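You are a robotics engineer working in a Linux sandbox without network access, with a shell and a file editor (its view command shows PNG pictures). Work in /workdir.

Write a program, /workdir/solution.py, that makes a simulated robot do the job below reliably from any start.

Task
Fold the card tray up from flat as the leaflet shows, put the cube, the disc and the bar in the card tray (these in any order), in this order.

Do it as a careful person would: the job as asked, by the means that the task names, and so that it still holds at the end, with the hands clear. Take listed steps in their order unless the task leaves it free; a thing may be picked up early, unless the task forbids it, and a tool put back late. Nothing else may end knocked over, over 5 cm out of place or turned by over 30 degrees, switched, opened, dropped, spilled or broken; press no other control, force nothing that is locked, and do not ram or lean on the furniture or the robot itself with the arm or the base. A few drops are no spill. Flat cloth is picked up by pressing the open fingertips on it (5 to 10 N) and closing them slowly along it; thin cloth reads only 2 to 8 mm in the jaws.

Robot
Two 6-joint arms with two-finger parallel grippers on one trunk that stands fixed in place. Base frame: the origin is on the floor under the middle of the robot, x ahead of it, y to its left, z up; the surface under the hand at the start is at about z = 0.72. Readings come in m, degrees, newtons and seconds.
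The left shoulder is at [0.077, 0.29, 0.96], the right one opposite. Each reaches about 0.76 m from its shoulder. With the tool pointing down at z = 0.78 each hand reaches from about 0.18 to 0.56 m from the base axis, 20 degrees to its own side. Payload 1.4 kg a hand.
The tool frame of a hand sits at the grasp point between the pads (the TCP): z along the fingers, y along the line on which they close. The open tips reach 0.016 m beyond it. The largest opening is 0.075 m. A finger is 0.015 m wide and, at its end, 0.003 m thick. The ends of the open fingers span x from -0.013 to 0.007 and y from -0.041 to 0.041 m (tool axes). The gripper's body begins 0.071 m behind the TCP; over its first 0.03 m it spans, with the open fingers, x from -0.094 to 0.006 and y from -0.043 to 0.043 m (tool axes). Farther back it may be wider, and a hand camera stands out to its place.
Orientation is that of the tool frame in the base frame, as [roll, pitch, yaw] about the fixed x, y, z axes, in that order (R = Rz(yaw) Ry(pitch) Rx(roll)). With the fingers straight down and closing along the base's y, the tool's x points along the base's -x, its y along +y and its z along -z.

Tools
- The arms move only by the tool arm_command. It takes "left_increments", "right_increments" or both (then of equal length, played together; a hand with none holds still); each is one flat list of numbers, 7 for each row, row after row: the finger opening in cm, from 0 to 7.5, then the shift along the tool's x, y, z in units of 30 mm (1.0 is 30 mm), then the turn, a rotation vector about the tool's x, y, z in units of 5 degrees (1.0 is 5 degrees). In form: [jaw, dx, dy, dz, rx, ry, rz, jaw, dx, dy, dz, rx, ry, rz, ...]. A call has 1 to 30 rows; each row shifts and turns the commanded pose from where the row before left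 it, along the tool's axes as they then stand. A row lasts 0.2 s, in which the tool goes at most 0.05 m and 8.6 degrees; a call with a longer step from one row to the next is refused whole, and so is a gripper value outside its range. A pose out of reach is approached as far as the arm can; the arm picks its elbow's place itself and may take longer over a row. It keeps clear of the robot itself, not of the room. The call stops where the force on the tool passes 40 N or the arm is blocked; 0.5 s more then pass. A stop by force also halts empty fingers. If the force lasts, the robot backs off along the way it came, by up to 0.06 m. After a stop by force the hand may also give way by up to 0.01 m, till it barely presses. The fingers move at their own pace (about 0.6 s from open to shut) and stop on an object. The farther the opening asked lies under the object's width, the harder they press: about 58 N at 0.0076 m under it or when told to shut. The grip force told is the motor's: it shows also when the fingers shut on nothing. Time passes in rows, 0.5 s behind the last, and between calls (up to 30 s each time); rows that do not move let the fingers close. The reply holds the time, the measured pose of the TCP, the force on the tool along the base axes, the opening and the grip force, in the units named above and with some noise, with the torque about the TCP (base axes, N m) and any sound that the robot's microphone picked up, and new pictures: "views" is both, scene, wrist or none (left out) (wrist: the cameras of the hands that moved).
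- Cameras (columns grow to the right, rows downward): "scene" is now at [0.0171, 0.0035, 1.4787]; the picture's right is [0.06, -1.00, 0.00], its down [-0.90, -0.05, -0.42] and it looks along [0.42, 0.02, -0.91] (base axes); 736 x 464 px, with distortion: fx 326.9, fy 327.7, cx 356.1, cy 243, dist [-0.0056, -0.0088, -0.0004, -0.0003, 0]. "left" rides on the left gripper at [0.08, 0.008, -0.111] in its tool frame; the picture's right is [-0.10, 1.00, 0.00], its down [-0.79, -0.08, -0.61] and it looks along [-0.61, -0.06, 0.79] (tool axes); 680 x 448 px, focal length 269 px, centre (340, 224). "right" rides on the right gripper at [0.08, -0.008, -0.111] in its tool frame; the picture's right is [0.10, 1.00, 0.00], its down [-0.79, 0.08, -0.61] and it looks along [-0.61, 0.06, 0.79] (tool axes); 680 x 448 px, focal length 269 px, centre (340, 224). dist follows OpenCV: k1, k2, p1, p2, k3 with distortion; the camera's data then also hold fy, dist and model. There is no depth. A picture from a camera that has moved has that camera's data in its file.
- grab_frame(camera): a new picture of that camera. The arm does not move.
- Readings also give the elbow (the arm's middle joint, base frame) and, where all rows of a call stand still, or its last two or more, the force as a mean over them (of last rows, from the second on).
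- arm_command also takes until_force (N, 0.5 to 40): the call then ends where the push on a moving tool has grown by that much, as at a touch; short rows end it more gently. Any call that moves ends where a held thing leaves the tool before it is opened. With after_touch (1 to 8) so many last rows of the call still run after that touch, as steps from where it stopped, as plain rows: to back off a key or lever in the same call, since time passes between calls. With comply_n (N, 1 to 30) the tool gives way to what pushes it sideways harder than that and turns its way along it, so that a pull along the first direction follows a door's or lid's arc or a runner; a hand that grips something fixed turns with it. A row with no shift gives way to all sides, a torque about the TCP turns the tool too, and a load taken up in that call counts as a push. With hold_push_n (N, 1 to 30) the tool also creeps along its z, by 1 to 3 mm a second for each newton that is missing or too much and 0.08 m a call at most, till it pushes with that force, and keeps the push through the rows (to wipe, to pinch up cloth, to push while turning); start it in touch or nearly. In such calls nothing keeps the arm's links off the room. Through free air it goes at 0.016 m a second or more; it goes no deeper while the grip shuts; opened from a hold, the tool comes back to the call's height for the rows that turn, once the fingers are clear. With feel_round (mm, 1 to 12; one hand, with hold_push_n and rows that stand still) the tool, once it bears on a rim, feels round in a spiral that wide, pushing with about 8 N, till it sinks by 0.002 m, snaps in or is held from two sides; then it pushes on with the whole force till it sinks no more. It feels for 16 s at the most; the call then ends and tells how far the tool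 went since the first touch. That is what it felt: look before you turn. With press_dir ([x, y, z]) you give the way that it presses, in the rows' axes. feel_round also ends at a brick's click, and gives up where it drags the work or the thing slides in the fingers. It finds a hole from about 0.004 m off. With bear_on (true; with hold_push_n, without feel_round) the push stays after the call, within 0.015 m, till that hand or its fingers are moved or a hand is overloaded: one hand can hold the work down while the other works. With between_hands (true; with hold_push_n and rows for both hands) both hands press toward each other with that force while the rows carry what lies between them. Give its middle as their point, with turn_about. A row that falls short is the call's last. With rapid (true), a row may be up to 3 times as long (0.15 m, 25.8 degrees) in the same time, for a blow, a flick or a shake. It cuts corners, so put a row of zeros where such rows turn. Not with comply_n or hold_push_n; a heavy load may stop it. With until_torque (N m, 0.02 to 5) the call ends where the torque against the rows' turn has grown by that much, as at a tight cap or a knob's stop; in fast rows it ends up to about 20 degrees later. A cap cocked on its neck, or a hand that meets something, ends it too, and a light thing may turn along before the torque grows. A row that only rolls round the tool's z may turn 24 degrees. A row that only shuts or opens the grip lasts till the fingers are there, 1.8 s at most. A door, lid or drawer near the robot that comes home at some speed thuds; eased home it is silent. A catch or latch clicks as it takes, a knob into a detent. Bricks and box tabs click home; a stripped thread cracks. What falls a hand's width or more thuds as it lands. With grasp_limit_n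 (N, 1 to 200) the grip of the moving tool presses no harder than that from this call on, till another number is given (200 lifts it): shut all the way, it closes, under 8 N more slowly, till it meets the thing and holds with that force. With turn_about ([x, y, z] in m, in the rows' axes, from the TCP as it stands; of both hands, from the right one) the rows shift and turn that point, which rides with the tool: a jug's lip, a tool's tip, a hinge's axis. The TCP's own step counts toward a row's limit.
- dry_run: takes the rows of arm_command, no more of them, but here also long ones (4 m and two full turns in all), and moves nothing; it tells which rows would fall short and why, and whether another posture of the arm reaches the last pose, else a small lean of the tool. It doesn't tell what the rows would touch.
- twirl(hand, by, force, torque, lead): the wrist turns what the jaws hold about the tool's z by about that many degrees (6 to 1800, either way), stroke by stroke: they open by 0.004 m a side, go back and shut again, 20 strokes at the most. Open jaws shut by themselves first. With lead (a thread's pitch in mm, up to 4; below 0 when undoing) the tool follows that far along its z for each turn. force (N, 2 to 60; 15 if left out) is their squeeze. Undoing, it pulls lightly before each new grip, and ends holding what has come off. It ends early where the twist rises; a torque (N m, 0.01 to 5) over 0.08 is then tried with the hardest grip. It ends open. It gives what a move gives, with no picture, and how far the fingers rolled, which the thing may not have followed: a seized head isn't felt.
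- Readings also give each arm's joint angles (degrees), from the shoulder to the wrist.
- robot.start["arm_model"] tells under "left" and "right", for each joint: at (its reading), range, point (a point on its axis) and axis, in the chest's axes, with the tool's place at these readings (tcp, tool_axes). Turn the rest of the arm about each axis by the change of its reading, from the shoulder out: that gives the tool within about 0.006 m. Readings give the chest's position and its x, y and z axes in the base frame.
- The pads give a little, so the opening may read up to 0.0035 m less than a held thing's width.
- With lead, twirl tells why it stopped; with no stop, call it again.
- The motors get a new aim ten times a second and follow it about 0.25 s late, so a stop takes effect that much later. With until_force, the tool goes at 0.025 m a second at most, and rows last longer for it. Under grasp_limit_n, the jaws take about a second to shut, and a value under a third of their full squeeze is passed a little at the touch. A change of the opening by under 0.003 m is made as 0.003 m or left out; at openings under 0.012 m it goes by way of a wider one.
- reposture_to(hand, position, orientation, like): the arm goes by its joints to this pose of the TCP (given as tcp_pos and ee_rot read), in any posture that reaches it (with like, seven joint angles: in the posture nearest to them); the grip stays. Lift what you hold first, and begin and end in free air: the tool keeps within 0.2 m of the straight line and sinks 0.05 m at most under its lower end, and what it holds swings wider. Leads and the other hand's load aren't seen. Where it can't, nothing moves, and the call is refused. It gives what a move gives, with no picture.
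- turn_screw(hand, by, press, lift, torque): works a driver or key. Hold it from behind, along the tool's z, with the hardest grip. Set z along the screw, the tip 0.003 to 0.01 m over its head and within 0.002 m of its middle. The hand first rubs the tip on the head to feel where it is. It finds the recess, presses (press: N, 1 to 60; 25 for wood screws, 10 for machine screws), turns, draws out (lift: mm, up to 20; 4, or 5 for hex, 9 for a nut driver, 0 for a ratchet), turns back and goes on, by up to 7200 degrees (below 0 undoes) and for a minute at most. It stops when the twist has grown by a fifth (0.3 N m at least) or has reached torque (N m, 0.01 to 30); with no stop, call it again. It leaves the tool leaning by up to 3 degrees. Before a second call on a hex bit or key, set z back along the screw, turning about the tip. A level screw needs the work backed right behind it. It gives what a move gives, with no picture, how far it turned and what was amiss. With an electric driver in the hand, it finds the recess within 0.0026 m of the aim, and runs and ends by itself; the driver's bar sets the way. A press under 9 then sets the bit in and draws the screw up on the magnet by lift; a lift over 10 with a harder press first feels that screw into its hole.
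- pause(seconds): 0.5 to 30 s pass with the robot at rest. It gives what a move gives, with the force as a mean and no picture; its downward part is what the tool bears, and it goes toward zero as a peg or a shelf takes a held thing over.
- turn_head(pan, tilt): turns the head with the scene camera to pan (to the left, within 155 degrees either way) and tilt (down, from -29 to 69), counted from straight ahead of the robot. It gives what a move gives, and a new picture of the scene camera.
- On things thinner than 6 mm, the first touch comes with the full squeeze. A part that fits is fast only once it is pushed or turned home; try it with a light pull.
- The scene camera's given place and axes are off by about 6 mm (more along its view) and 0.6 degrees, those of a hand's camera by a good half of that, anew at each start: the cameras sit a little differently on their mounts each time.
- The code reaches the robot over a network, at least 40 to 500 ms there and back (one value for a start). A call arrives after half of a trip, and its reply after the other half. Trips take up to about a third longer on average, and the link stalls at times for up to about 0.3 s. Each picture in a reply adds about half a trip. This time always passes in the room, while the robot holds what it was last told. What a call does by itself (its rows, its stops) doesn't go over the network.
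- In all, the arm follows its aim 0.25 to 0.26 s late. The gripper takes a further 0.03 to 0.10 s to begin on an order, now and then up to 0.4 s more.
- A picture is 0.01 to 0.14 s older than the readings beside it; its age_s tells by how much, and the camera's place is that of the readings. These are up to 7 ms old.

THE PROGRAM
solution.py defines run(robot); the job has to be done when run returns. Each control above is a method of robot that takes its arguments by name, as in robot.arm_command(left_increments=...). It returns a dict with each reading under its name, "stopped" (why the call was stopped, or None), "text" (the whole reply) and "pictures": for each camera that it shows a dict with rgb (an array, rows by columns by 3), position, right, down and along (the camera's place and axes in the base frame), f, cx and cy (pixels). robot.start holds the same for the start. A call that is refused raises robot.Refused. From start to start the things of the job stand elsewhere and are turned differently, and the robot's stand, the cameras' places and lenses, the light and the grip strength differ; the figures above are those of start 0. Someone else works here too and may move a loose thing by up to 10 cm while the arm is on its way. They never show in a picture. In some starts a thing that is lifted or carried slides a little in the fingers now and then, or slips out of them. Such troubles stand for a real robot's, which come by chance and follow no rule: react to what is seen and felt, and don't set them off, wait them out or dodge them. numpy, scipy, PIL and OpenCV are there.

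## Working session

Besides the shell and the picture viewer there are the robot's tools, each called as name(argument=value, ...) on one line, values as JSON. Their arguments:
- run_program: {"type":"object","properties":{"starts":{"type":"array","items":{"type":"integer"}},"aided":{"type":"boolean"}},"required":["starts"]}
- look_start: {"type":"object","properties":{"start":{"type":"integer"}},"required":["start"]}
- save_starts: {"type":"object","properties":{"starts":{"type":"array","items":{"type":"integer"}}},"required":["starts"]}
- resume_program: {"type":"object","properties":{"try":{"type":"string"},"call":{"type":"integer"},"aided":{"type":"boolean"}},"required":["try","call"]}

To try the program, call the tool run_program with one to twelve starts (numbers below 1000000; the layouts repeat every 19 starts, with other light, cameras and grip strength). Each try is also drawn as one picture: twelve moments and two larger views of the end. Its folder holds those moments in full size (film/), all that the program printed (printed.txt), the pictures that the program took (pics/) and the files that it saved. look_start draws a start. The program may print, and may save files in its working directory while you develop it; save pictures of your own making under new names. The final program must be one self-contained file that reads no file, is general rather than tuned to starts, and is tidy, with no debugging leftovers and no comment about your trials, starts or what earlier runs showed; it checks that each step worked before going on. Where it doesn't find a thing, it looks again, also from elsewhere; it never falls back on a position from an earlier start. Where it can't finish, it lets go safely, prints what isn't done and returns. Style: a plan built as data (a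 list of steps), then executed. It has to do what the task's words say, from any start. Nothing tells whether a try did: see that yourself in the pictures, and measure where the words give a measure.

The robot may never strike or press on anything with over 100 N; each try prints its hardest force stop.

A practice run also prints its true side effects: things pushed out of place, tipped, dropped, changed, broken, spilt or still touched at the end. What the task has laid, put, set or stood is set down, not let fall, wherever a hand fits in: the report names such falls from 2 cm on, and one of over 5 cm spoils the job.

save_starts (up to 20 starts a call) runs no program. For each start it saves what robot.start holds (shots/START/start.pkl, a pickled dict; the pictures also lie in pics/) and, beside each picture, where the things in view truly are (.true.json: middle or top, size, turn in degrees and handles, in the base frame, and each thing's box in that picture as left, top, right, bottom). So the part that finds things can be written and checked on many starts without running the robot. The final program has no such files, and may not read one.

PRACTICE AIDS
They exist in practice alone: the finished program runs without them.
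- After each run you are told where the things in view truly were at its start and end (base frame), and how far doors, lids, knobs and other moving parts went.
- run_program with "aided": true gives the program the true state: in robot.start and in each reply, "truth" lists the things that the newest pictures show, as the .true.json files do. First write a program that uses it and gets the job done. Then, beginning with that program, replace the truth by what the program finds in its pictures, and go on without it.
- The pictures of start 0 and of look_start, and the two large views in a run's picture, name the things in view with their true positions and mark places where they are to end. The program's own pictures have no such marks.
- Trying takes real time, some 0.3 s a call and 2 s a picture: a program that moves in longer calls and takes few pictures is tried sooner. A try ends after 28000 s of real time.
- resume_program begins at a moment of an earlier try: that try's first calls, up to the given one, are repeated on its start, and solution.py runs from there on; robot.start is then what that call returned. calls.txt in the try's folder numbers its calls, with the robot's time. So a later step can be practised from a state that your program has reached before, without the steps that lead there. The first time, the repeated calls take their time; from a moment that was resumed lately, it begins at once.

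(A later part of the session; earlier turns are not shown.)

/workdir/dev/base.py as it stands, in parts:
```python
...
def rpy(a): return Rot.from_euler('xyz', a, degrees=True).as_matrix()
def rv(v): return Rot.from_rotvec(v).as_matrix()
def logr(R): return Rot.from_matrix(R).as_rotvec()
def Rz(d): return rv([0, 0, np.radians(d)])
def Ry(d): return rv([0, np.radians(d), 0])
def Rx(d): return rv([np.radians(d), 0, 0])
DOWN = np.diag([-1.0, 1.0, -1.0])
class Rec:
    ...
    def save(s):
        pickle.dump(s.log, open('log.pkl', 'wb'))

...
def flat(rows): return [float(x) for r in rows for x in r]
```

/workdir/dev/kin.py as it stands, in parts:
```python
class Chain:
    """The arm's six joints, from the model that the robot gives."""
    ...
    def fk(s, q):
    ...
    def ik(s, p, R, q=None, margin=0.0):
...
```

View /workdir/tmp/a.png

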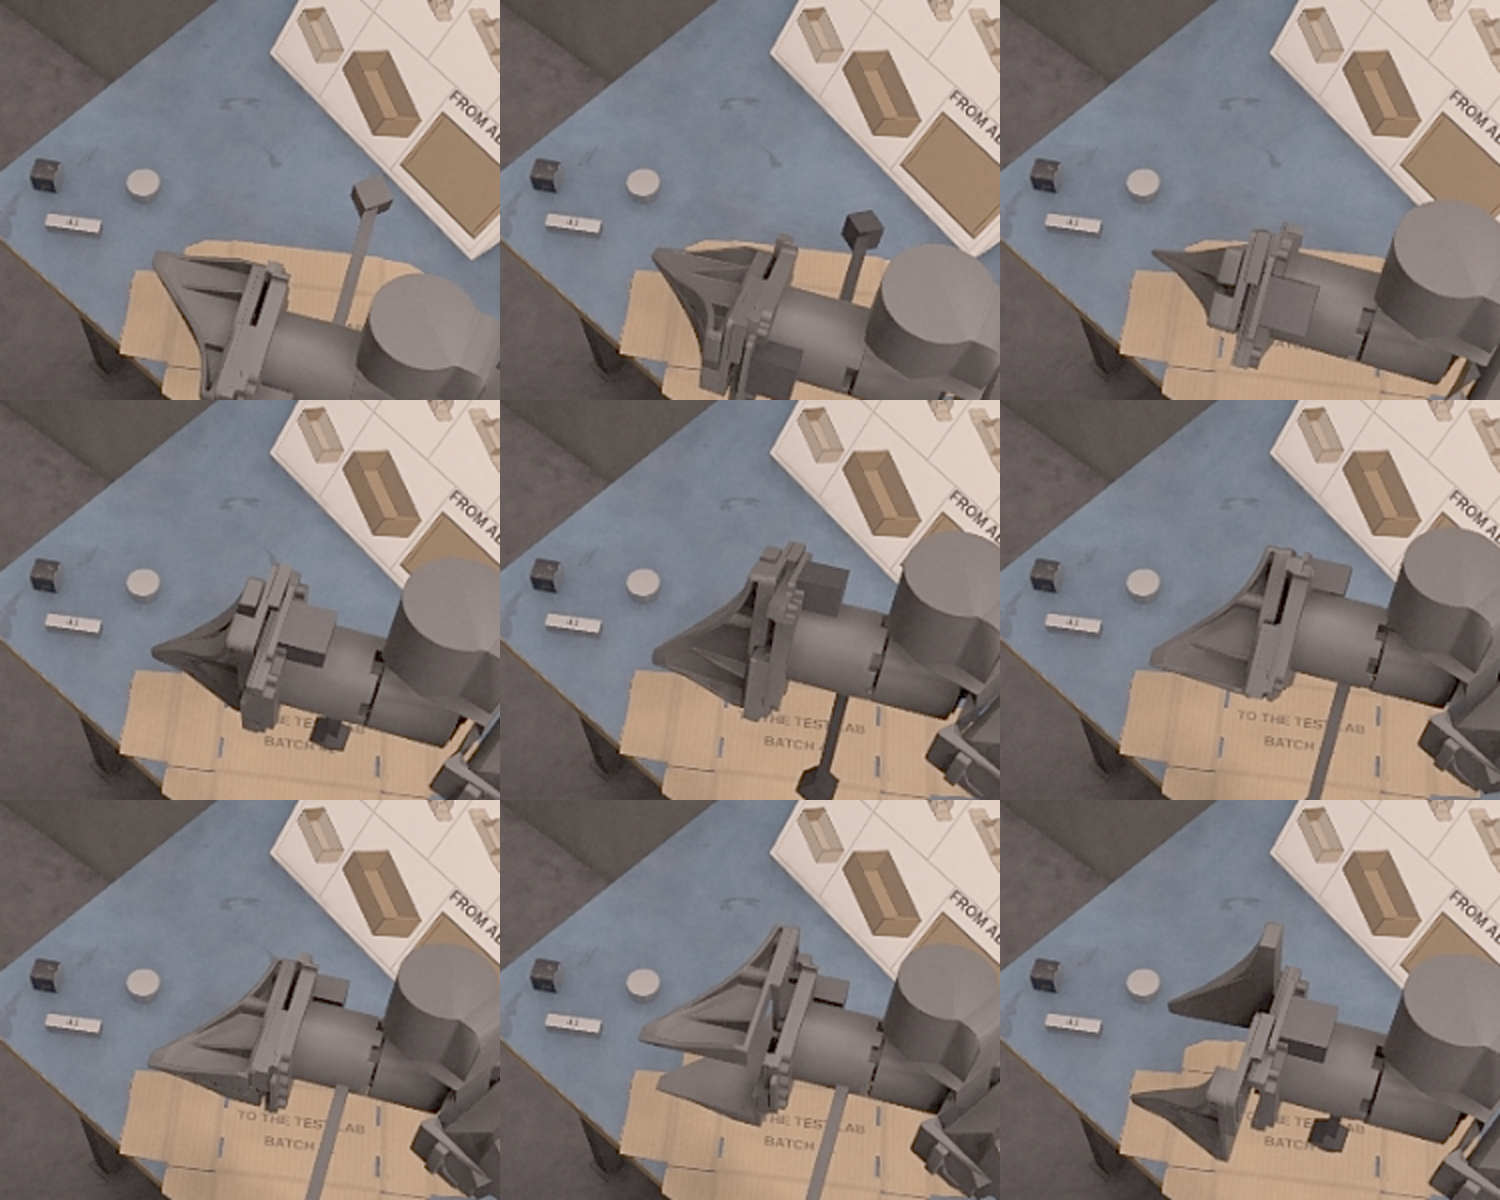

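run_program(starts=[4], aided=true)

```text
start 4: the program ran to its end; ended at 9 s after 4 calls; force stops 0; side effects: none; picture: runs/005_start4/film.png
truly, at the start (base frame, m): card tray middle [0.345, -0.142, 0.721], turned -100.0 degrees; cube middle [0.575, 0.168, 0.736], turned -15.0 degrees; card tray inside top [0.349, -0.143, 0.723], turned -100.0 degrees; disc middle [0.558, 0.042, 0.73], turned 167.0 degrees; bar middle [0.501, 0.132, 0.729], turned 168.0 degrees; card tray left inner wall middle [0.377, 0.039, 0.721], turned to 0.0 degrees (shut 90.0, open 0.0); card tray front wall middle [0.258, -0.126, 0.721], turned to 0.0 degrees (shut 90.0, open 0.0); card tray left front ear middle [0.281, -0.006, 0.721], turned to 0.0 degrees (shut 90.0, open 0.0); card tray left wall top middle [0.372, 0.011, 0.721], turned to 0.0 degrees (shut 90.0, open 0.0); card tray right front ear middle [0.238, -0.247, 0.721], turned to 0.0 degrees (shut 90.0, open 0.0); card tray right outer wall middle [0.323, -0.265, 0.721], turned to 0.0 degrees (shut 90.0, open 0.0); card tray left outer wall middle [0.367, -0.019, 0.721], turned to 0.0 degrees (shut 90.0, open 0.0); card tray back wall middle [0.432, -0.157, 0.721], turned to 0.0 degrees (shut 90.0, open 0.0); card tray right wall top middle [0.318, -0.294, 0.721], turned to 0.0 degrees (shut 90.0, open 0.0); card tray right back ear middle [0.409, -0.277, 0.721], turned to 0.0 degrees (shut 90.0, open 0.0); card tray right inner wall middle [0.313, -0.323, 0.721], turned to 0.0 degrees (shut 90.0, open 0.0)
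truly, at the end (base frame, m): card tray middle [0.345, -0.142, 0.721], turned -100.0 degrees; cube middle [0.575, 0.168, 0.736], turned -15.0 degrees; card tray inside top [0.349, -0.143, 0.723], turned -100.0 degrees; disc middle [0.558, 0.042, 0.73], turned 167.0 degrees; bar middle [0.501, 0.132, 0.729], turned 168.0 degrees; card tray left inner wall middle [0.377, 0.039, 0.721], turned to 0.0 degrees (shut 90.0, open 0.0); card tray front wall middle [0.258, -0.126, 0.721], turned to 0.0 degrees (shut 90.0, open 0.0); card tray left front ear middle [0.281, -0.006, 0.721], turned to 0.0 degrees (shut 90.0, open 0.0); card tray left wall top middle [0.372, 0.011, 0.721], turned to 0.0 degrees (shut 90.0, open 0.0); card tray right front ear middle [0.238, -0.247, 0.721], turned to 0.0 degrees (shut 90.0, open 0.0); card tray right outer wall middle [0.323, -0.265, 0.721], turned to 0.0 degrees (shut 90.0, open 0.0); card tray left outer wall middle [0.367, -0.019, 0.721], turned to 0.0 degrees (shut 90.0, open 0.0); card tray back wall middle [0.432, -0.157, 0.721], turned to 0.0 degrees (shut 90.0, open 0.0); card tray right wall top middle [0.318, -0.294, 0.721], turned to 0.0 degrees (shut 90.0, open 0.0); card tray right back ear middle [0.409, -0.277, 0.721], turned to 0.0 degrees (shut 90.0, open 0.0); card tray right inner wall middle [0.313, -0.323, 0.721], turned to 0.0 degrees (shut 90.0, open 0.0)
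truly, parts that move: card tray left inner wall turns from 90 (shut) to 0 (open) degrees: 0 at the start, 0 to 0 on the way, 0 at the end; card tray front wall turns from 90 (shut) to 0 (open) degrees: 0 at the start, 0 to 0 on the way, 0 at the end; card tray left front ear turns from 90 (shut) to 0 (open) degrees: 0 at the start, 0 to 0 on the way, 0 at the end; card tray left wall top turns from 90 (shut) to 0 (open) degrees: 0 at the start, 0 to 0 on the way, 0 at the end; card tray right front ear turns from 90 (shut) to 0 (open) degrees: 0 at the start, 0 to 0 on the way, 0 at the end; card tray right outer wall turns from 90 (shut) to 0 (open) degrees: 0 at the start, 0 to 0 on the way, 0 at the end; card tray left outer wall turns from 90 (shut) to 0 (open) degrees: 0 at the start, 0 to 0 on the way, 0 at the end; card tray back wall turns from 90 (shut) to 0 (open) degrees: 0 at the start, 0 to 0 on the way, 0 at the end
```

```bash
cd /workdir/runs/005_start4/pics; python3 - <<'EOF'
import glob,cv2,numpy as np
fs=sorted(glob.glob('*_scene.png'))[1:]
ims=[(255*(cv2.imread(f)/255)**0.6).astype(np.uint8) for f in fs]
cv2.imwrite('/workdir/tmp/a.png',np.vstack([np.hstack(ims[i:i+2]) for i in (0,2)]))
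EOF
```

```text
(no output)
```

View /workdir/tmp/a.png

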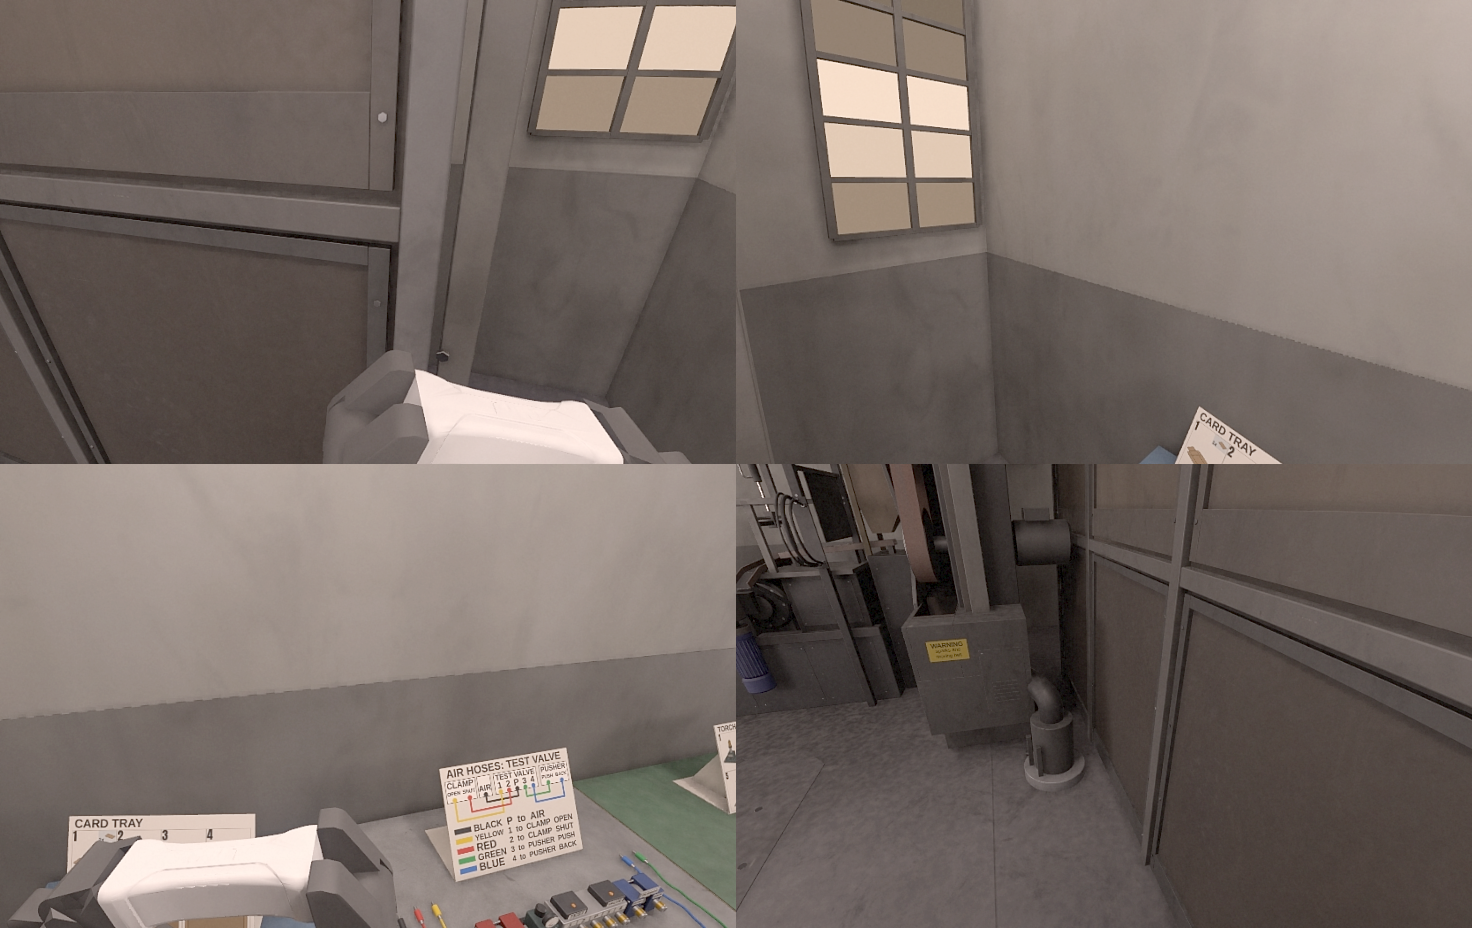

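```bash
cd /workdir/dev; cat > arm0.py <<'EOF'
TIP = np.array([0.0, 0.0, 0.016])
TABLE = 0.72
def tool(yaw, tilt=0, roll=0, spin=0):
    return Rz(yaw) @ Ry(-tilt) @ Rx(roll) @ DOWN @ Rz(spin)
SAG = np.radians([0, 0.10, 0, 1.0, 1.0, 0])
class Arm:
    def __init__(s, start, hand, model=None):
        s.hand = hand; s.chain = Chain(model or start, hand)
        s.off = np.zeros(6); s.sag = SAG.copy(); s.mount = np.zeros(6)
        s.jaw = start[hand + '_gripper_width']
        s.read(start); s.cmd = (s.p_read, s.R_read); s.q_cmd = s.q
    def read(s, o):
        h = s.hand
        s.p_read, s.R_read = np.array(o[h + '_tcp_pos']), rpy(o[h + '_ee_rot'])
        s.q = np.radians(np.array(o[h + '_joint angles'])[s.chain.keep])
        s.force = np.array(o[h + '_ft_force']); s.width = o[h + '_gripper_width']
    def bend(s, q):
        p, R, pts, axs = s.chain.fk(q)
        coms = np.array([(pts[1] + pts[2]) / 2, (pts[2] + pts[3]) / 2, (pts[3] + pts[5]) / 2, pts[5] + R @ [0, 0, 0.03]])
        w = np.array([1.5, 1.0, 0.8, 0.7]) * 9.81
        on = np.array([1, 2, 3, 5])[None] >= np.arange(6)[:, None]
        lever = ((coms[None] - pts[:, None]) * (on * w)[..., None]).sum(1)
        return s.off + s.sag * (axs * np.cross(lever, [0, 0, -1.0])).sum(1)
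    def true(s, p, R, q):
        p0, R0 = s.chain.fk(q)[:2]; p1, R1 = s.chain.fk(q + s.bend(q))[:2]
        D = R1 @ R0.T
        return p1 + D @ (p - p0), D @ R
    def tip(s):
        p, R = s.true(s.p_read, s.R_read, s.q); return p + R @ TIP, R
    def aim(s):
        p, R = s.true(*s.cmd, s.q_cmd); return p + R @ TIP, R
    def solve(s, tip, R, q):
        qt, e = s.chain.ik(tip - R @ TIP, R, q + s.bend(q))
        q = qt - s.bend(qt - s.bend(q))
        return q, e

class Bot:
    def __init__(s, robot, model=None):
        s.c = Rec(robot); s.arms = {h: Arm(robot.start, h, model) for h in ('left', 'right')}
        s.left, s.right = s.arms['left'], s.arms['right']
    def call(s, name, **kw):
        o = s.c(name, **kw)
        if 'left_tcp_pos' in o:
            for a in s.arms.values(): a.read(o)
        for line in o['text'].split('\n'):
            if 'sound' in line.lower() or 'heard' in line.lower(): print('   ', line)
        return o
    def path(s, a, way):
        """way: list of dicts p, R, jaw, step, rest."""
        p0, R0 = a.aim(); q = a.q_cmd; jaw = a.jaw; out = []
        for w in way:
            p1, R1 = np.array(w.get('p', p0), float), w.get('R', R0); jaw = w.get('jaw', jaw)
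            t = logr(R1 @ R0.T)
            n = w.get('n') or max(1, int(np.ceil(max(np.linalg.norm(p1 - p0) / w.get('step', 0.025), np.degrees(np.linalg.norm(t)) / 7))))
            for k in np.arange(1, n + 1) / n:
                q, e = a.solve(p0 + k * (p1 - p0), rv(k * t) @ R0, q)
                if e > 0.002: print('   ik miss', a.hand, round(e, 4), np.round(np.degrees(q)))
                out.append((q, jaw))
            out += [(q, jaw)] * w.get('rest', 0)
            p0, R0 = p1, R1
        return out
    def move(s, views=None, **kw):
        ways = {h: kw.pop(h) for h in ('left', 'right') if h in kw}
        paths = {h: s.path(s.arms[h], w) for h, w in ways.items()}
        n = max(map(len, paths.values()))
        for p in paths.values(): p += [p[-1]] * (n - len(p))
        for i in range(0, n, 30):
            args = dict(kw)
            if views and i + 30 >= n: args['views'] = views
            for h, p in paths.items():
                a = s.arms[h]; rows = []
                for q, jaw in p[i:i + 30]:
                    p1, R1 = a.chain.fk(q)[:2]; p0, R0 = a.cmd
                    rows.append([jaw * 100, *(R0.T @ (p1 - p0) / 0.03), *(np.degrees(logr(R0.T @ R1)) / 5)])
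                    a.cmd, a.q_cmd, a.jaw = (p1, R1), q, jaw
                args[h + '_increments'] = flat(np.round(rows, 5))
            o = s.call('arm_command', **args)
            if o['stopped']:
                print('   stopped:', o['stopped'])
                for h in paths:
                    a = s.arms[h]; a.cmd, a.q_cmd = (a.p_read, a.R_read), a.q
                break
        return o
EOF
cat > xp.py <<'EOF'
np.set_printoptions(precision=1, suppress=True, linewidth=200)
class XP:
    def __init__(s, robot, st=4):
        s.b = Bot(robot, pickle.load(open(f'/workdir/shots/{st}/start.pkl', 'rb')))
        s.b.left.off = np.radians([1.28, -1.75, 1.5, -2.6, 0.55, -3.3]); s.b.right.off = np.radians([1.51, -1.65, 0.74, -1.62, 2.46, -1.99])
        s.C = np.array([0.345, -0.142, 0.72]); s.yaw = -100.
    def T(s, x, y, z): return s.C + Rz(s.yaw) @ np.array([x, y, z]) / 1000
    def loc(s, p): return Rz(s.yaw).T @ (p - s.C) * 1000
    def rep(s, tag, o=None, hands='lr'):
        t = f'{len(s.b.c.log)-1:3d} {tag}:'
        for h in hands:
            a = s.b.left if h == 'l' else s.b.right
            t += f' {h} aim {s.loc(a.aim()[0])} at {s.loc(a.tip()[0])} F {Rz(s.yaw).T @ a.force}'
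        if o is not None and o.get('pictures'):
            ang = {''.join(w[0] for w in x['name'].split()[2:]): round(x['now']) for x in o.get('truth', []) if 'now' in x and abs(x['now']) > 0.5}
            tr = [x for x in o.get('truth', []) if x['name'] == 'card tray']
            t += f' | {ang}'
            if tr: t += f" tray {s.loc(np.array(tr[0]['centre']))} {tr[0]['yaw']} {tr[0]['tilt']}"
        print(t)
EOF
cat > e5.py <<'EOF'
def run(robot):
    x = XP(robot); b = x.b; T = x.T
    try:
        RR, RL = tool(30, 20), tool(-70, 20)
        b.move(right=[dict(p=T(50, 0, 60), R=RR, jaw=0, rest=3)], left=[dict(p=T(-60, -130, 120), R=RL, jaw=0, rest=3)])
        x.rep('over')
        b.move(right=[dict(p=T(50, 0, 12), step=.01, rest=3)], left=[dict(p=T(-60, -127, 12), step=.015, rest=3)])
        x.rep('low')
        for z in (6, 3, 0, -3, -6):
            b.move(right=[dict(p=T(50, 0, z + 3), rest=2)], left=[dict(p=T(-60, -127, z), rest=2)]); x.rep('down')
        o = b.move(left=[dict(p=T(-60, -127, -1), rest=2)], views='both'); x.rep('ease', o)
        for y in (-121, -118, -115, -112):
            o = b.move(left=[dict(p=T(-60, y, -1), rest=2)]); x.rep('in', o)
        for y, z in ((-112, 3), (-111, 7), (-108, 12), (-100, 18), (-85, 25), (-66, 30)):
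            o = b.move(left=[dict(p=T(-60, y, z), step=.003, rest=1)], views='scene'); x.rep('up', o)
        o = b.move(left=[dict(p=T(-60, -130, 35), step=.01, rest=2)], views='both'); x.rep('back', o)
    finally:
        b.c.save()
EOF
cat > mk.sh <<'EOF'
#!/bin/bash
cd /workdir/dev; cat base.py kin.py vis0.py arm0.py xp.py $1 > ../solution.py
EOF
chmod +x mk.sh; ./mk.sh e5.py
```

```text
(no output)
```

run_program(starts=[4], aided=true)

```text
start 4: the program ran to its end; ended at 30 s after 19 calls; force stops 0; side effects: lab tray is still touched; picture: runs/006_start4/film.png
truly, at the start (base frame, m): card tray middle [0.345, -0.142, 0.721], turned -100.0 degrees; cube middle [0.575, 0.168, 0.736], turned -15.0 degrees; card tray inside top [0.349, -0.143, 0.723], turned -100.0 degrees; disc middle [0.558, 0.042, 0.73], turned 167.0 degrees; bar middle [0.501, 0.132, 0.729], turned 168.0 degrees; card tray left inner wall middle [0.377, 0.039, 0.721], turned to 0.0 degrees (shut 90.0, open 0.0); card tray front wall middle [0.258, -0.126, 0.721], turned to 0.0 degrees (shut 90.0, open 0.0); card tray left front ear middle [0.281, -0.006, 0.721], turned to 0.0 degrees (shut 90.0, open 0.0); card tray left wall top middle [0.372, 0.011, 0.721], turned to 0.0 degrees (shut 90.0, open 0.0); card tray right front ear middle [0.238, -0.247, 0.721], turned to 0.0 degrees (shut 90.0, open 0.0); card tray right outer wall middle [0.323, -0.265, 0.721], turned to 0.0 degrees (shut 90.0, open 0.0); card tray left outer wall middle [0.367, -0.019, 0.721], turned to 0.0 degrees (shut 90.0, open 0.0); card tray back wall middle [0.432, -0.157, 0.721], turned to 0.0 degrees (shut 90.0, open 0.0); card tray right wall top middle [0.318, -0.294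, 0.721], turned to 0.0 degrees (shut 90.0, open 0.0); card tray right back ear middle [0.409, -0.277, 0.721], turned to 0.0 degrees (shut 90.0, open 0.0); card tray right inner wall middle [0.313, -0.323, 0.721], turned to 0.0 degrees (shut 90.0, open 0.0)
truly, at the end (base frame, m): card tray middle [0.345, -0.142, 0.721], turned -100.0 degrees; cube middle [0.575, 0.168, 0.736], turned -15.0 degrees; card tray inside top [0.349, -0.142, 0.723], turned -100.0 degrees; disc middle [0.558, 0.042, 0.73], turned 167.0 degrees; bar middle [0.501, 0.132, 0.729], turned 168.0 degrees; card tray right outer wall middle [0.324, -0.265, 0.721], turned to 0.0 degrees (shut 90.0, open 0.0); card tray front wall middle [0.259, -0.126, 0.721], turned to 0.0 degrees (shut 90.0, open 0.0); card tray left front ear middle [0.281, -0.006, 0.722], turned to 0.0 degrees (shut 90.0, open 0.0); card tray right wall top middle [0.318, -0.294, 0.722], turned to -0.0 degrees (shut 90.0, open 0.0); card tray right front ear middle [0.239, -0.247, 0.722], turned to 0.0 degrees (shut 90.0, open 0.0); card tray back wall middle [0.432, -0.157, 0.721], turned to 0.0 degrees (shut 90.0, open 0.0); card tray right back ear middle [0.41, -0.277, 0.721], turned to 0.0 degrees (shut 90.0, open 0.0); card tray right inner wall middle [0.313, -0.323, 0.722], turned to -0.0 degrees (shut 90.0, open 0.0); card tray left outer wall middle [0.367, -0.019, 0.721], turned to 0.0 degrees (shut 90.0, open 0.0); card tray left wall top middle [0.373, 0.011, 0.722], turned to -0.0 degrees (shut 90.0, open 0.0); card tray left inner wall middle [0.378, 0.04, 0.722], turned to -0.0 degrees (shut 90.0, open 0.0)
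truly, parts that move: card tray left inner wall turns from 90 (shut) to 0 (open) degrees: 0 at the start, 0 to 0 on the way, -0 at the end; card tray front wall turns from 90 (shut) to 0 (open) degrees: 0 at the start, 0 to 0 on the way, 0 at the end; card tray left front ear turns from 90 (shut) to 0 (open) degrees: 0 at the start, 0 to 0 on the way, 0 at the end; card tray left wall top turns from 90 (shut) to 0 (open) degrees: 0 at the start, 0 to 0 on the way, -0 at the end; card tray right front ear turns from 90 (shut) to 0 (open) degrees: 0 at the start, 0 to 0 on the way, 0 at the end; card tray right outer wall turns from 90 (shut) to 0 (open) degrees: 0 at the start, 0 to 0 on the way, 0 at the end; card tray left outer wall turns from 90 (shut) to 0 (open) degrees: 0 at the start, 0 to 0 on the way, 0 at the end; card tray back wall turns from 90 (shut) to 0 (open) degrees: 0 at the start, 0 to 0 on the way, 0 at the end
m [50. -0.  9.] at [51.3 -2.4  8.7] F [ 0.8 -1.6  2.5]
  4 down: l aim [ -60. -127.    3.] at [ -61.  -127.3    4.7] F [1.5 0.1 5.4] r aim [50. -0.  6.] at [51.3 -1.5  6.1] F [-0.2 -2.   3.2]
  5 down: l aim [ -60. -127.    0.] at [ -61.1 -127.2    4.2] F [ 0.1 -0.1 13.9] r aim [50. -0.  3.] at [51.5 -1.5  5. ] F [ 0.2 -2.2 12. ]
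  6 down: l aim [ -60. -127.   -3.] at [ -61.1 -127.6    3.6] F [-1.8 -1.6 21.1] r aim [50. -0.  0.] at [51.6 -1.7  4. ] F [ 2.7 -5.3 27.1]
  7 down: l aim [ -60. -127.   -6.] at [ -61.3 -127.8    2.7] F [-6.8 -5.  27.8] r aim [50. -0. -3.] at [52.2 -3.3  1.7] F [ 3.8 -7.5 32.1]
  8 ease: l aim [ -60. -127.   -1.] at [ -60.8 -127.9    3.8] F [-2.9 -1.4 16.4] r aim [50. -0. -3.] at [52.2 -3.3  1.7] F [ 4.5 -7.1 32.1] | {} tray [0. 0. 1.] -100.0 0
  9 in: l aim [ -60. -121.   -1.] at [ -61.2 -126.6    3.6] F [-5.6 -6.1 16.2] r aim [50. -0. -3.] at [52.2 -3.3  1.7] F [ 3.8 -6.4 32.1]
 10 in: l aim [ -60. -118.   -1.] at [ -61.4 -126.1    3.6] F [-5.  -6.7 17.4] r aim [50. -0. -3.] at [52.1 -3.3  1.7] F [ 3.7 -6.7 32.4]
 11 in: l aim [ -60. -115.   -1.] at [ -61.4 -125.9    3.5] F [-5.7 -8.  18.1] r aim [50. -0. -3.] at [52.1 -3.2  1.7] F [ 3.5 -7.  31.8]
 12 in: l aim [ -60. -112.   -1.] at [ -61.2 -125.6    3.3] F [-5.6 -8.8 17.8] r aim [50. -0. -3.] at [52.1 -3.1  1.8] F [ 2.8 -7.3 31.3]
 13 up: l aim [ -60. -112.    3.] at [ -60.8 -125.3    4.4] F [-2.8 -7.   8.3] r aim [50. -0. -3.] at [52.1 -3.1  1.8] F [ 3.2 -7.6 32.7] | {} tray [0. 0. 1.] -100.0 0
 14 up: l aim [ -60. -111.    7.] at [ -60.6 -114.8    6.4] F [-2.1 -2.6 -0.1] r aim [50. -0. -3.] at [52.  -3.3  1.7] F [ 3.6 -6.7 32.8] | {} tray [0. 0. 1.] -100.0 0
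 15 up: l aim [ -60. -108.   12.] at [ -59.3 -110.7    9. ] F [ 0.6 -1.  -4.4] r aim [50. -0. -3.] at [52.  -3.2  1.7] F [ 4.  -6.7 30.9] | {} tray [0. 0. 1.] -100.0 0
 16 up: l aim [ -60. -100.   18.] at [ -59.2 -102.1   15.6] F [ 1.2  0.  -4.1] r aim [50. -0. -3.] at [52.  -3.2  1.7] F [ 2.6 -6.  31.1] | {} tray [0. 0. 1.] -100.0 0
 17 up: l aim [-60. -85.  25.] at [-58.8 -85.4  25.2] F [-2.2 -2.9 -0.4] r aim [50. -0. -3.] at [52.  -3.1  1.7] F [ 3.1 -7.3 31. ] | {} tray [0. 0. 1.] -100.0 0
 18 up: l aim [-60. -66.  30.] at [-59.3 -64.7  31.5] F [-4.2 -4.5  2.1] r aim [50. -0. -3.] at [51.9 -3.1  1.7] F [ 2.9 -5.9 31.2] | {} tray [0. 0. 1.] -100.0 0
 19 back: l aim [ -60. -130.   35.] at [ -60.4 -133.2   34.1] F [ 3.7  3.9 -2.6] r aim [50. -0. -3.] at [51.9 -3.   1.8] F [ 3.1 -6.8 31.5] | {} tray [0. 0. 1.] -100.0 0
```

```bash
cd /workdir/dev; cat > e5.py <<'EOF'
def run(robot):
    x = XP(robot); b = x.b; T = x.T
    try:
        RR, RL = tool(30, 20), tool(-70, 20)
        b.move(right=[dict(p=T(50, 0, 60), R=RR, jaw=0, rest=3)], left=[dict(p=T(-60, -130, 120), R=RL, jaw=0, rest=3)])
        b.move(right=[dict(p=T(50, 0, 12), step=.01, rest=3)], left=[dict(p=T(-60, -124, 12), step=.015, rest=3)])
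        x.rep('low')
        b.move(right=[dict(p=T(50, 0, 2), rest=2)], left=[dict(p=T(-60, -124, 3.5), rest=2)]); x.rep('down')
        for y in (-118, -114, -110, -106):
            o = b.move(left=[dict(p=T(-60, y, 4), rest=2)], views='wrist' if y == -106 else None); x.rep('in', o, 'l')
        for y, z in ((-106, 7), (-106, 10), (-105, 14), (-100, 20), (-85, 27), (-66, 34)):
            o = b.move(left=[dict(p=T(-60, y, z), step=.003, rest=1)], views='both'); x.rep('up', o, 'l')
        o = b.move(left=[dict(p=T(-60, -130, 35), step=.01, rest=2)], views='both'); x.rep('back', o)
    finally:
        b.c.save()
EOF
./mk.sh e5.py
```

```text
(no output)
```

run_program(starts=[4], aided=true)

```text
start 4: the program ran to its end; ended at 24 s after 14 calls; force stops 0; side effects: lab tray is still touched; picture: runs/007_start4/film.png
truly, at the start (base frame, m): card tray middle [0.345, -0.142, 0.721], turned -100.0 degrees; cube middle [0.575, 0.168, 0.736], turned -15.0 degrees; card tray inside top [0.349, -0.143, 0.723], turned -100.0 degrees; disc middle [0.558, 0.042, 0.73], turned 167.0 degrees; bar middle [0.501, 0.132, 0.729], turned 168.0 degrees; card tray left inner wall middle [0.377, 0.039, 0.721], turned to 0.0 degrees (shut 90.0, open 0.0); card tray front wall middle [0.258, -0.126, 0.721], turned to 0.0 degrees (shut 90.0, open 0.0); card tray left front ear middle [0.281, -0.006, 0.721], turned to 0.0 degrees (shut 90.0, open 0.0); card tray left wall top middle [0.372, 0.011, 0.721], turned to 0.0 degrees (shut 90.0, open 0.0); card tray right front ear middle [0.238, -0.247, 0.721], turned to 0.0 degrees (shut 90.0, open 0.0); card tray right outer wall middle [0.323, -0.265, 0.721], turned to 0.0 degrees (shut 90.0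, open 0.0); card tray left outer wall middle [0.367, -0.019, 0.721], turned to 0.0 degrees (shut 90.0, open 0.0); card tray back wall middle [0.432, -0.157, 0.721], turned to 0.0 degrees (shut 90.0, open 0.0); card tray right wall top middle [0.318, -0.294, 0.721], turned to 0.0 degrees (shut 90.0, open 0.0); card tray right back ear middle [0.409, -0.277, 0.721], turned to 0.0 degrees (shut 90.0, open 0.0); card tray right inner wall middle [0.313, -0.323, 0.721], turned to 0.0 degrees (shut 90.0, open 0.0)
truly, at the end (base frame, m): card tray middle [0.345, -0.142, 0.721], turned -100.0 degrees; cube middle [0.575, 0.168, 0.736], turned -15.0 degrees; card tray inside top [0.349, -0.142, 0.723], turned -100.0 degrees; disc middle [0.558, 0.042, 0.73], turned 167.0 degrees; bar middle [0.501, 0.132, 0.729], turned 168.0 degrees; card tray right outer wall middle [0.323, -0.265, 0.721], turned to 0.0 degrees (shut 90.0, open 0.0); card tray front wall middle [0.259, -0.126, 0.721], turned to 0.0 degrees (shut 90.0, open 0.0); card tray left front ear middle [0.281, -0.006, 0.722], turned to 0.0 degrees (shut 90.0, open 0.0); card tray right wall top middle [0.318, -0.294, 0.722], turned to -0.0 degrees (shut 90.0, open 0.0); card tray right front ear middle [0.238, -0.247, 0.721], turned to 0.0 degrees (shut 90.0, open 0.0); card tray back wall middle [0.432, -0.157, 0.721], turned to 0.0 degrees (shut 90.0, open 0.0); card tray right back ear middle [0.409, -0.277, 0.721], turned to 0.0 degrees (shut 90.0, open 0.0); card tray right inner wall middle [0.313, -0.323, 0.722], turned to -0.0 degrees (shut 90.0, open 0.0); card tray left outer wall middle [0.367, -0.019, 0.721], turned to 0.0 degrees (shut 90.0, open 0.0); card tray left wall top middle [0.373, 0.011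, 0.722], turned to -0.0 degrees (shut 90.0, open 0.0); card tray left inner wall middle [0.378, 0.04, 0.722], turned to -0.0 degrees (shut 90.0, open 0.0)
truly, parts that move: card tray left inner wall turns from 90 (shut) to 0 (open) degrees: 0 at the start, 0 to 0 on the way, -0 at the end; card tray front wall turns from 90 (shut) to 0 (open) degrees: 0 at the start, 0 to 0 on the way, 0 at the end; card tray left front ear turns from 90 (shut) to 0 (open) degrees: 0 at the start, 0 to 0 on the way, 0 at the end; card tray left wall top turns from 90 (shut) to 0 (open) degrees: 0 at the start, 0 to 0 on the way, -0 at the end; card tray right front ear turns from 90 (shut) to 0 (open) degrees: 0 at the start, 0 to 0 on the way, 0 at the end; card tray right outer wall turns from 90 (shut) to 0 (open) degrees: 0 at the start, 0 to 0 on the way, 0 at the end; card tray left outer wall turns from 90 (shut) to 0 (open) degrees: 0 at the start, 0 to 0 on the way, 0 at the end; card tray back wall turns from 90 (shut) to 0 (open) degrees: 0 at the start, 0 to 0 on the way, 0 at the end
  2 low: l aim [ -60. -124.   12.] at [ -60.9 -124.6   12.9] F [-0.6 -1.   2.9] r aim [50. -0. 12.] at [51.4 -1.3 12.1] F [-0.4  0.4  2.6]
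  3 down: l aim [ -60.  -124.     3.5] at [ -60.4 -124.     5.3] F [ 0.6 -1.   2.6] r aim [50. -0.  2.] at [52.3 -3.6  4.5] F [ 2.1 -4.6 21.2]
  4 in: l aim [ -60. -118.    4.] at [ -61.2 -122.9    4.7] F [-2.7 -5.   5.5]
  5 in: l aim [ -60. -114.    4.] at [ -61.4 -122.5    4.6] F [-4.1 -5.8  5.8]
  6 in: l aim [ -60. -110.    4.] at [ -61.4 -122.     4.6] F [-3.9 -7.2  6.8]
  7 in: l aim [ -60. -106.    4.] at [ -61.3 -121.6    4.6] F [-4.1 -7.3  6.9] | {} tray [0. 0. 1.] -100.0 0
  8 up: l aim [ -60. -106.    7.] at [ -60.8 -114.7    5.8] F [-1.7 -2.7  0.4] | {} tray [0. 0. 1.] -100.0 0
  9 up: l aim [ -60. -106.   10.] at [ -60.5 -113.7    7. ] F [ 2.1  0.5 -2.8] | {} tray [0. 0. 1.] -100.0 0
 10 up: l aim [ -60. -105.   14.] at [ -60.  -109.    11.1] F [ 1.   0.4 -4.2] | {} tray [0. 0. 1.] -100.0 0
 11 up: l aim [ -60. -100.   20.] at [ -59.2 -102.    17.6] F [ 0.8  0.5 -3.7] | {} tray [0. 0. 1.] -100.0 0
 12 up: l aim [-60. -85.  27.] at [-58.1 -84.6  28. ] F [-2.6 -3.3  0.3] | {} tray [0. 0. 1.] -100.0 0
 13 up: l aim [-60. -66.  34.] at [-58.6 -64.9  35.6] F [-3.5 -5.3  0.8] | {} tray [0. 0. 1.] -100.0 0
 14 back: l aim [ -60. -130.   35.] at [ -61.4 -132.5   33.1] F [ 3.4  4.3 -2.9] r aim [50. -0.  2.] at [52.  -3.5  4.4] F [ 3.  -4.  20.9] | {} tray [0. 0. 1.] -100.0 0
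```

```bash
cd /workdir/runs/007_start4/pics; ls *left.png; python3 - <<'EOF'
import glob,cv2,numpy as np
fs=sorted(glob.glob('*_left.png'))[1:4]
ims=[cv2.resize((255*(cv2.imread(f)[150:250,290:400]/255)**0.6).astype(np.uint8),None,fx=4,fy=4,interpolation=cv2.INTER_CUBIC) for f in fs]
a=np.hstack(ims); b=cv2.imread(fs[0]); c=cv2.imread(sorted(glob.glob('*_scene.png'))[1])[:448,50:690]
cv2.imwrite('/workdir/tmp/a.png',np.vstack([a,np.hstack([b,c])]))
EOF
```

```text
000_left.png
008_left.png
010_left.png
011_left.png
012_left.png
013_left.png
014_left.png
015_left.png
016_left.png
```

View /workdir/tmp/a.png

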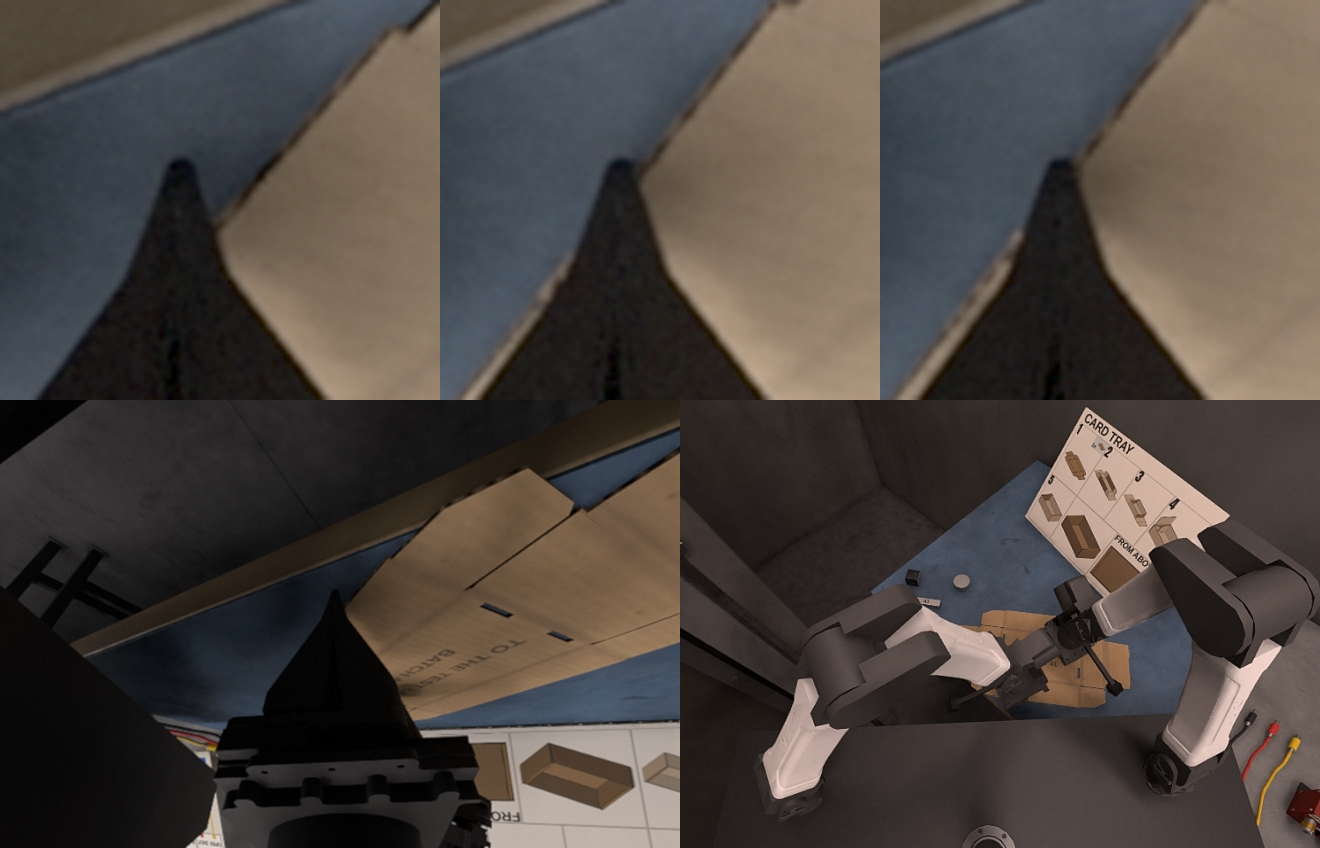

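```bash
cd /workdir/dev; cat >> xp.py <<'EOF'
    def scoop(s, h, e, d, R, push=14, hover=1.8, rise=16, gap=7, jaw=0):
        b = s.b; a = b.arms[h]; e = np.array(e, float); d = np.array(d, float); T = s.T; k = h[0]
        P = lambda t, z: T(*(e + t * d), z)
        b.move(**{h: [dict(p=P(-gap, 30), R=R, jaw=jaw), dict(p=P(-gap, 10), step=.01), dict(p=P(-gap, 0), step=.004, rest=2)]})
        z0 = s.loc(a.tip()[0])[2]; s.rep('touch', None, k)
        b.move(**{h: [dict(p=P(-gap, z0 + hover), rest=1), dict(p=P(push, z0 + hover), step=.004, rest=1)]}); s.rep('push', None, k)
        o = b.move(**{h: [dict(p=P(push, z0 + rise), step=.002, rest=1)]}, views='both'); s.rep('rise', o, k)
        return z0
EOF
cat > e6.py <<'EOF'
def run(robot):
    x = XP(robot); b = x.b; T = x.T
    try:
        RR = tool(30, 20)
        b.move(right=[dict(p=T(60, 10, 60), R=RR, jaw=0), dict(p=T(60, 10, 12), step=.01), dict(p=T(60, 10, 2), step=.004, rest=2)], left=[dict(p=T(-160, -40, 120), R=tool(-70, 20), jaw=0, rest=3)])
        for R in (tool(-100, 20), tool(-100, 38)):
            x.scoop('left', (-210, 0), (1, 0), R)
            b.move(left=[dict(p=T(-225, 0, 15), step=.01), dict(p=T(-225, 0, 40))])
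        b.move(left=[dict(p=T(-160, -100, 80), R=tool(-70, 20))])
        for R in (tool(-70, 20), Rz(-10) @ Ry(-25) @ Rz(10) @ tool(-90, 20), Rz(-10) @ Ry(-40) @ Rz(10) @ tool(-90, 20)):
            x.scoop('left', (-60, -115), (0, 1), R)
            b.move(left=[dict(p=T(-60, -130, 15), step=.01), dict(p=T(-60, -130, 40))])
    finally:
        b.c.save()
EOF
./mk.sh e6.py
```

```text
(no output)
```

run_program(starts=[4], aided=true)

```text
start 4: the program ran to its end; ended at 52 s after 22 calls; force stops 0; side effects: lab tray is still touched; picture: runs/008_start4/film.png
truly, at the start (base frame, m): card tray middle [0.345, -0.142, 0.721], turned -100.0 degrees; cube middle [0.575, 0.168, 0.736], turned -15.0 degrees; card tray inside top [0.349, -0.143, 0.723], turned -100.0 degrees; disc middle [0.558, 0.042, 0.73], turned 167.0 degrees; bar middle [0.501, 0.132, 0.729], turned 168.0 degrees; card tray left inner wall middle [0.377, 0.039, 0.721], turned to 0.0 degrees (shut 90.0, open 0.0); card tray front wall middle [0.258, -0.126, 0.721], turned to 0.0 degrees (shut 90.0, open 0.0); card tray left front ear middle [0.281, -0.006, 0.721], turned to 0.0 degrees (shut 90.0, open 0.0); card tray left wall top middle [0.372, 0.011, 0.721], turned to 0.0 degrees (shut 90.0, open 0.0); card tray right front ear middle [0.238, -0.247, 0.721], turned to 0.0 degrees (shut 90.0, open 0.0); card tray right outer wall middle [0.323, -0.265, 0.721], turned to 0.0 degrees (shut 90.0, open 0.0); card tray left outer wall middle [0.367, -0.019, 0.721], turned to 0.0 degrees (shut 90.0, open 0.0); card tray back wall middle [0.432, -0.157, 0.721], turned to 0.0 degrees (shut 90.0, open 0.0); card tray right wall top middle [0.318, -0.294, 0.721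], turned to 0.0 degrees (shut 90.0, open 0.0); card tray right back ear middle [0.409, -0.277, 0.721], turned to 0.0 degrees (shut 90.0, open 0.0); card tray right inner wall middle [0.313, -0.323, 0.721], turned to 0.0 degrees (shut 90.0, open 0.0)
truly, at the end (base frame, m): card tray middle [0.346, -0.142, 0.721], turned -100.0 degrees; cube middle [0.575, 0.168, 0.736], turned -15.0 degrees; card tray inside top [0.35, -0.142, 0.723], turned -100.0 degrees; disc middle [0.558, 0.042, 0.73], turned 167.0 degrees; bar middle [0.501, 0.132, 0.729], turned 168.0 degrees; card tray right outer wall middle [0.324, -0.265, 0.721], turned to 0.0 degrees (shut 90.0, open 0.0); card tray right wall top middle [0.319, -0.294, 0.722], turned to -0.0 degrees (shut 90.0, open 0.0); card tray right back ear middle [0.41, -0.277, 0.722], turned to 0.0 degrees (shut 90.0, open 0.0); card tray right front ear middle [0.239, -0.247, 0.722], turned to 0.0 degrees (shut 90.0, open 0.0); card tray back wall middle [0.432, -0.157, 0.721], turned to 0.0 degrees (shut 90.0, open 0.0); card tray front wall middle [0.259, -0.126, 0.721], turned to 0.0 degrees (shut 90.0, open 0.0); card tray right inner wall middle [0.314, -0.323, 0.722], turned to -0.0 degrees (shut 90.0, open 0.0); card tray left front ear middle [0.281, -0.006, 0.722], turned to -0.0 degrees (shut 90.0, open 0.0); card tray left outer wall middle [0.367, -0.019, 0.722], turned to 0.0 degrees (shut 90.0, open 0.0); card tray left wall top middle [0.372, 0.011, 0.722], turned to -0.0 degrees (shut 90.0, open 0.0); card tray left back ear middle [0.452, -0.036, 0.722], turned to -0.0 degrees (shut 90.0, open 0.0)
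truly, parts that move: card tray left inner wall turns from 90 (shut) to 0 (open) degrees: 0 at the start, 0 to 0 on the way, -0 at the end; card tray front wall turns from 90 (shut) to 0 (open) degrees: 0 at the start, 0 to 0 on the way, 0 at the end; card tray left front ear turns from 90 (shut) to 0 (open) degrees: 0 at the start, 0 to 0 on the way, -0 at the end; card tray left wall top turns from 90 (shut) to 0 (open) degrees: 0 at the start, 0 to 0 on the way, -0 at the end; card tray right front ear turns from 90 (shut) to 0 (open) degrees: 0 at the start, 0 to 0 on the way, 0 at the end; card tray right outer wall turns from 90 (shut) to 0 (open) degrees: 0 at the start, 0 to 0 on the way, 0 at the end; card tray left outer wall turns from 90 (shut) to 0 (open) degrees: 0 at the start, 0 to 0 on the way, 0 at the end; card tray back wall turns from 90 (shut) to 0 (open) degrees: 0 at the start, 0 to 0 on the way, 0 at the end
  2 touch: l aim [-217.   -0.    0.] at [-219.1   -0.6    1.4] F [ 0.4 -0.3  2.8]
  3 push: l aim [-196.    -0.     3.2] at [-196.6    1.     4.4] F [-1.8 -4.2  2. ]
  4 rise: l aim [-196.    -0.    17.4] at [-196.9   -0.    14.8] F [-1.4  0.9 -3.2] | {} tray [0. 0. 1.] -100.0 0
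  6 touch: l aim [-217.   -0.    0.] at [-219.4   -2.     1.4] F [-0.7 -1.8  4.1]
  7 push: l aim [-196.    -0.     3.2] at [-201.5   -2.2    3.5] F [-5.4 -4.9  6.1]
  8 rise: l aim [-196.    -0.    17.4] at [-197.7    1.4   14.7] F [-0.5  1.8 -3.6] | {} tray [0. 0. 1.] -100.0 0
 11 touch: l aim [ -60. -122.    0.] at [ -60.6 -124.5    4.2] F [-3.7 -2.8 11.4]
 12 push: l aim [ -60. -101.    6.] at [ -57.2 -101.9    8.1] F [-3.6 -4.   1.8]
 13 rise: l aim [ -60.  -101.    20.2] at [ -58.4 -102.8   18.3] F [ 1.   0.3 -3.3] | {} tray [0. 0. 1.] -100.0 0
 15 touch: l aim [ -60. -122.    0.] at [ -60.8 -121.    32.7] F [ 0.7  5.2 -0.8]
 16 push: l aim [ -60.  -101.    34.5] at [-60.3 -98.4  67.7] F [-3.2 -2.7  1.5]
 17 rise: l aim [ -60.  -101.    48.7] at [-61.6 -97.5  77.5] F [ 3.1  1.7 -2.1] | {} tray [0. 0. 1.] -100.0 0
 19 touch: l aim [ -60. -122.   -0.] at [ -59.9 -123.6   54. ] F [-2.7  3.3  5. ]
 20 push: l aim [ -60.  -101.    55.8] at [-65.4 -89.2  95.7] F [-4.4 -4.3  0.2]
 21 rise: l aim [ -60. -101.   70.] at [-63.2 -83.4 106.9] F [ 0.2 -0.6 -3.6] | {} tray [-0.2  1.   1. ] -100.0 0
```

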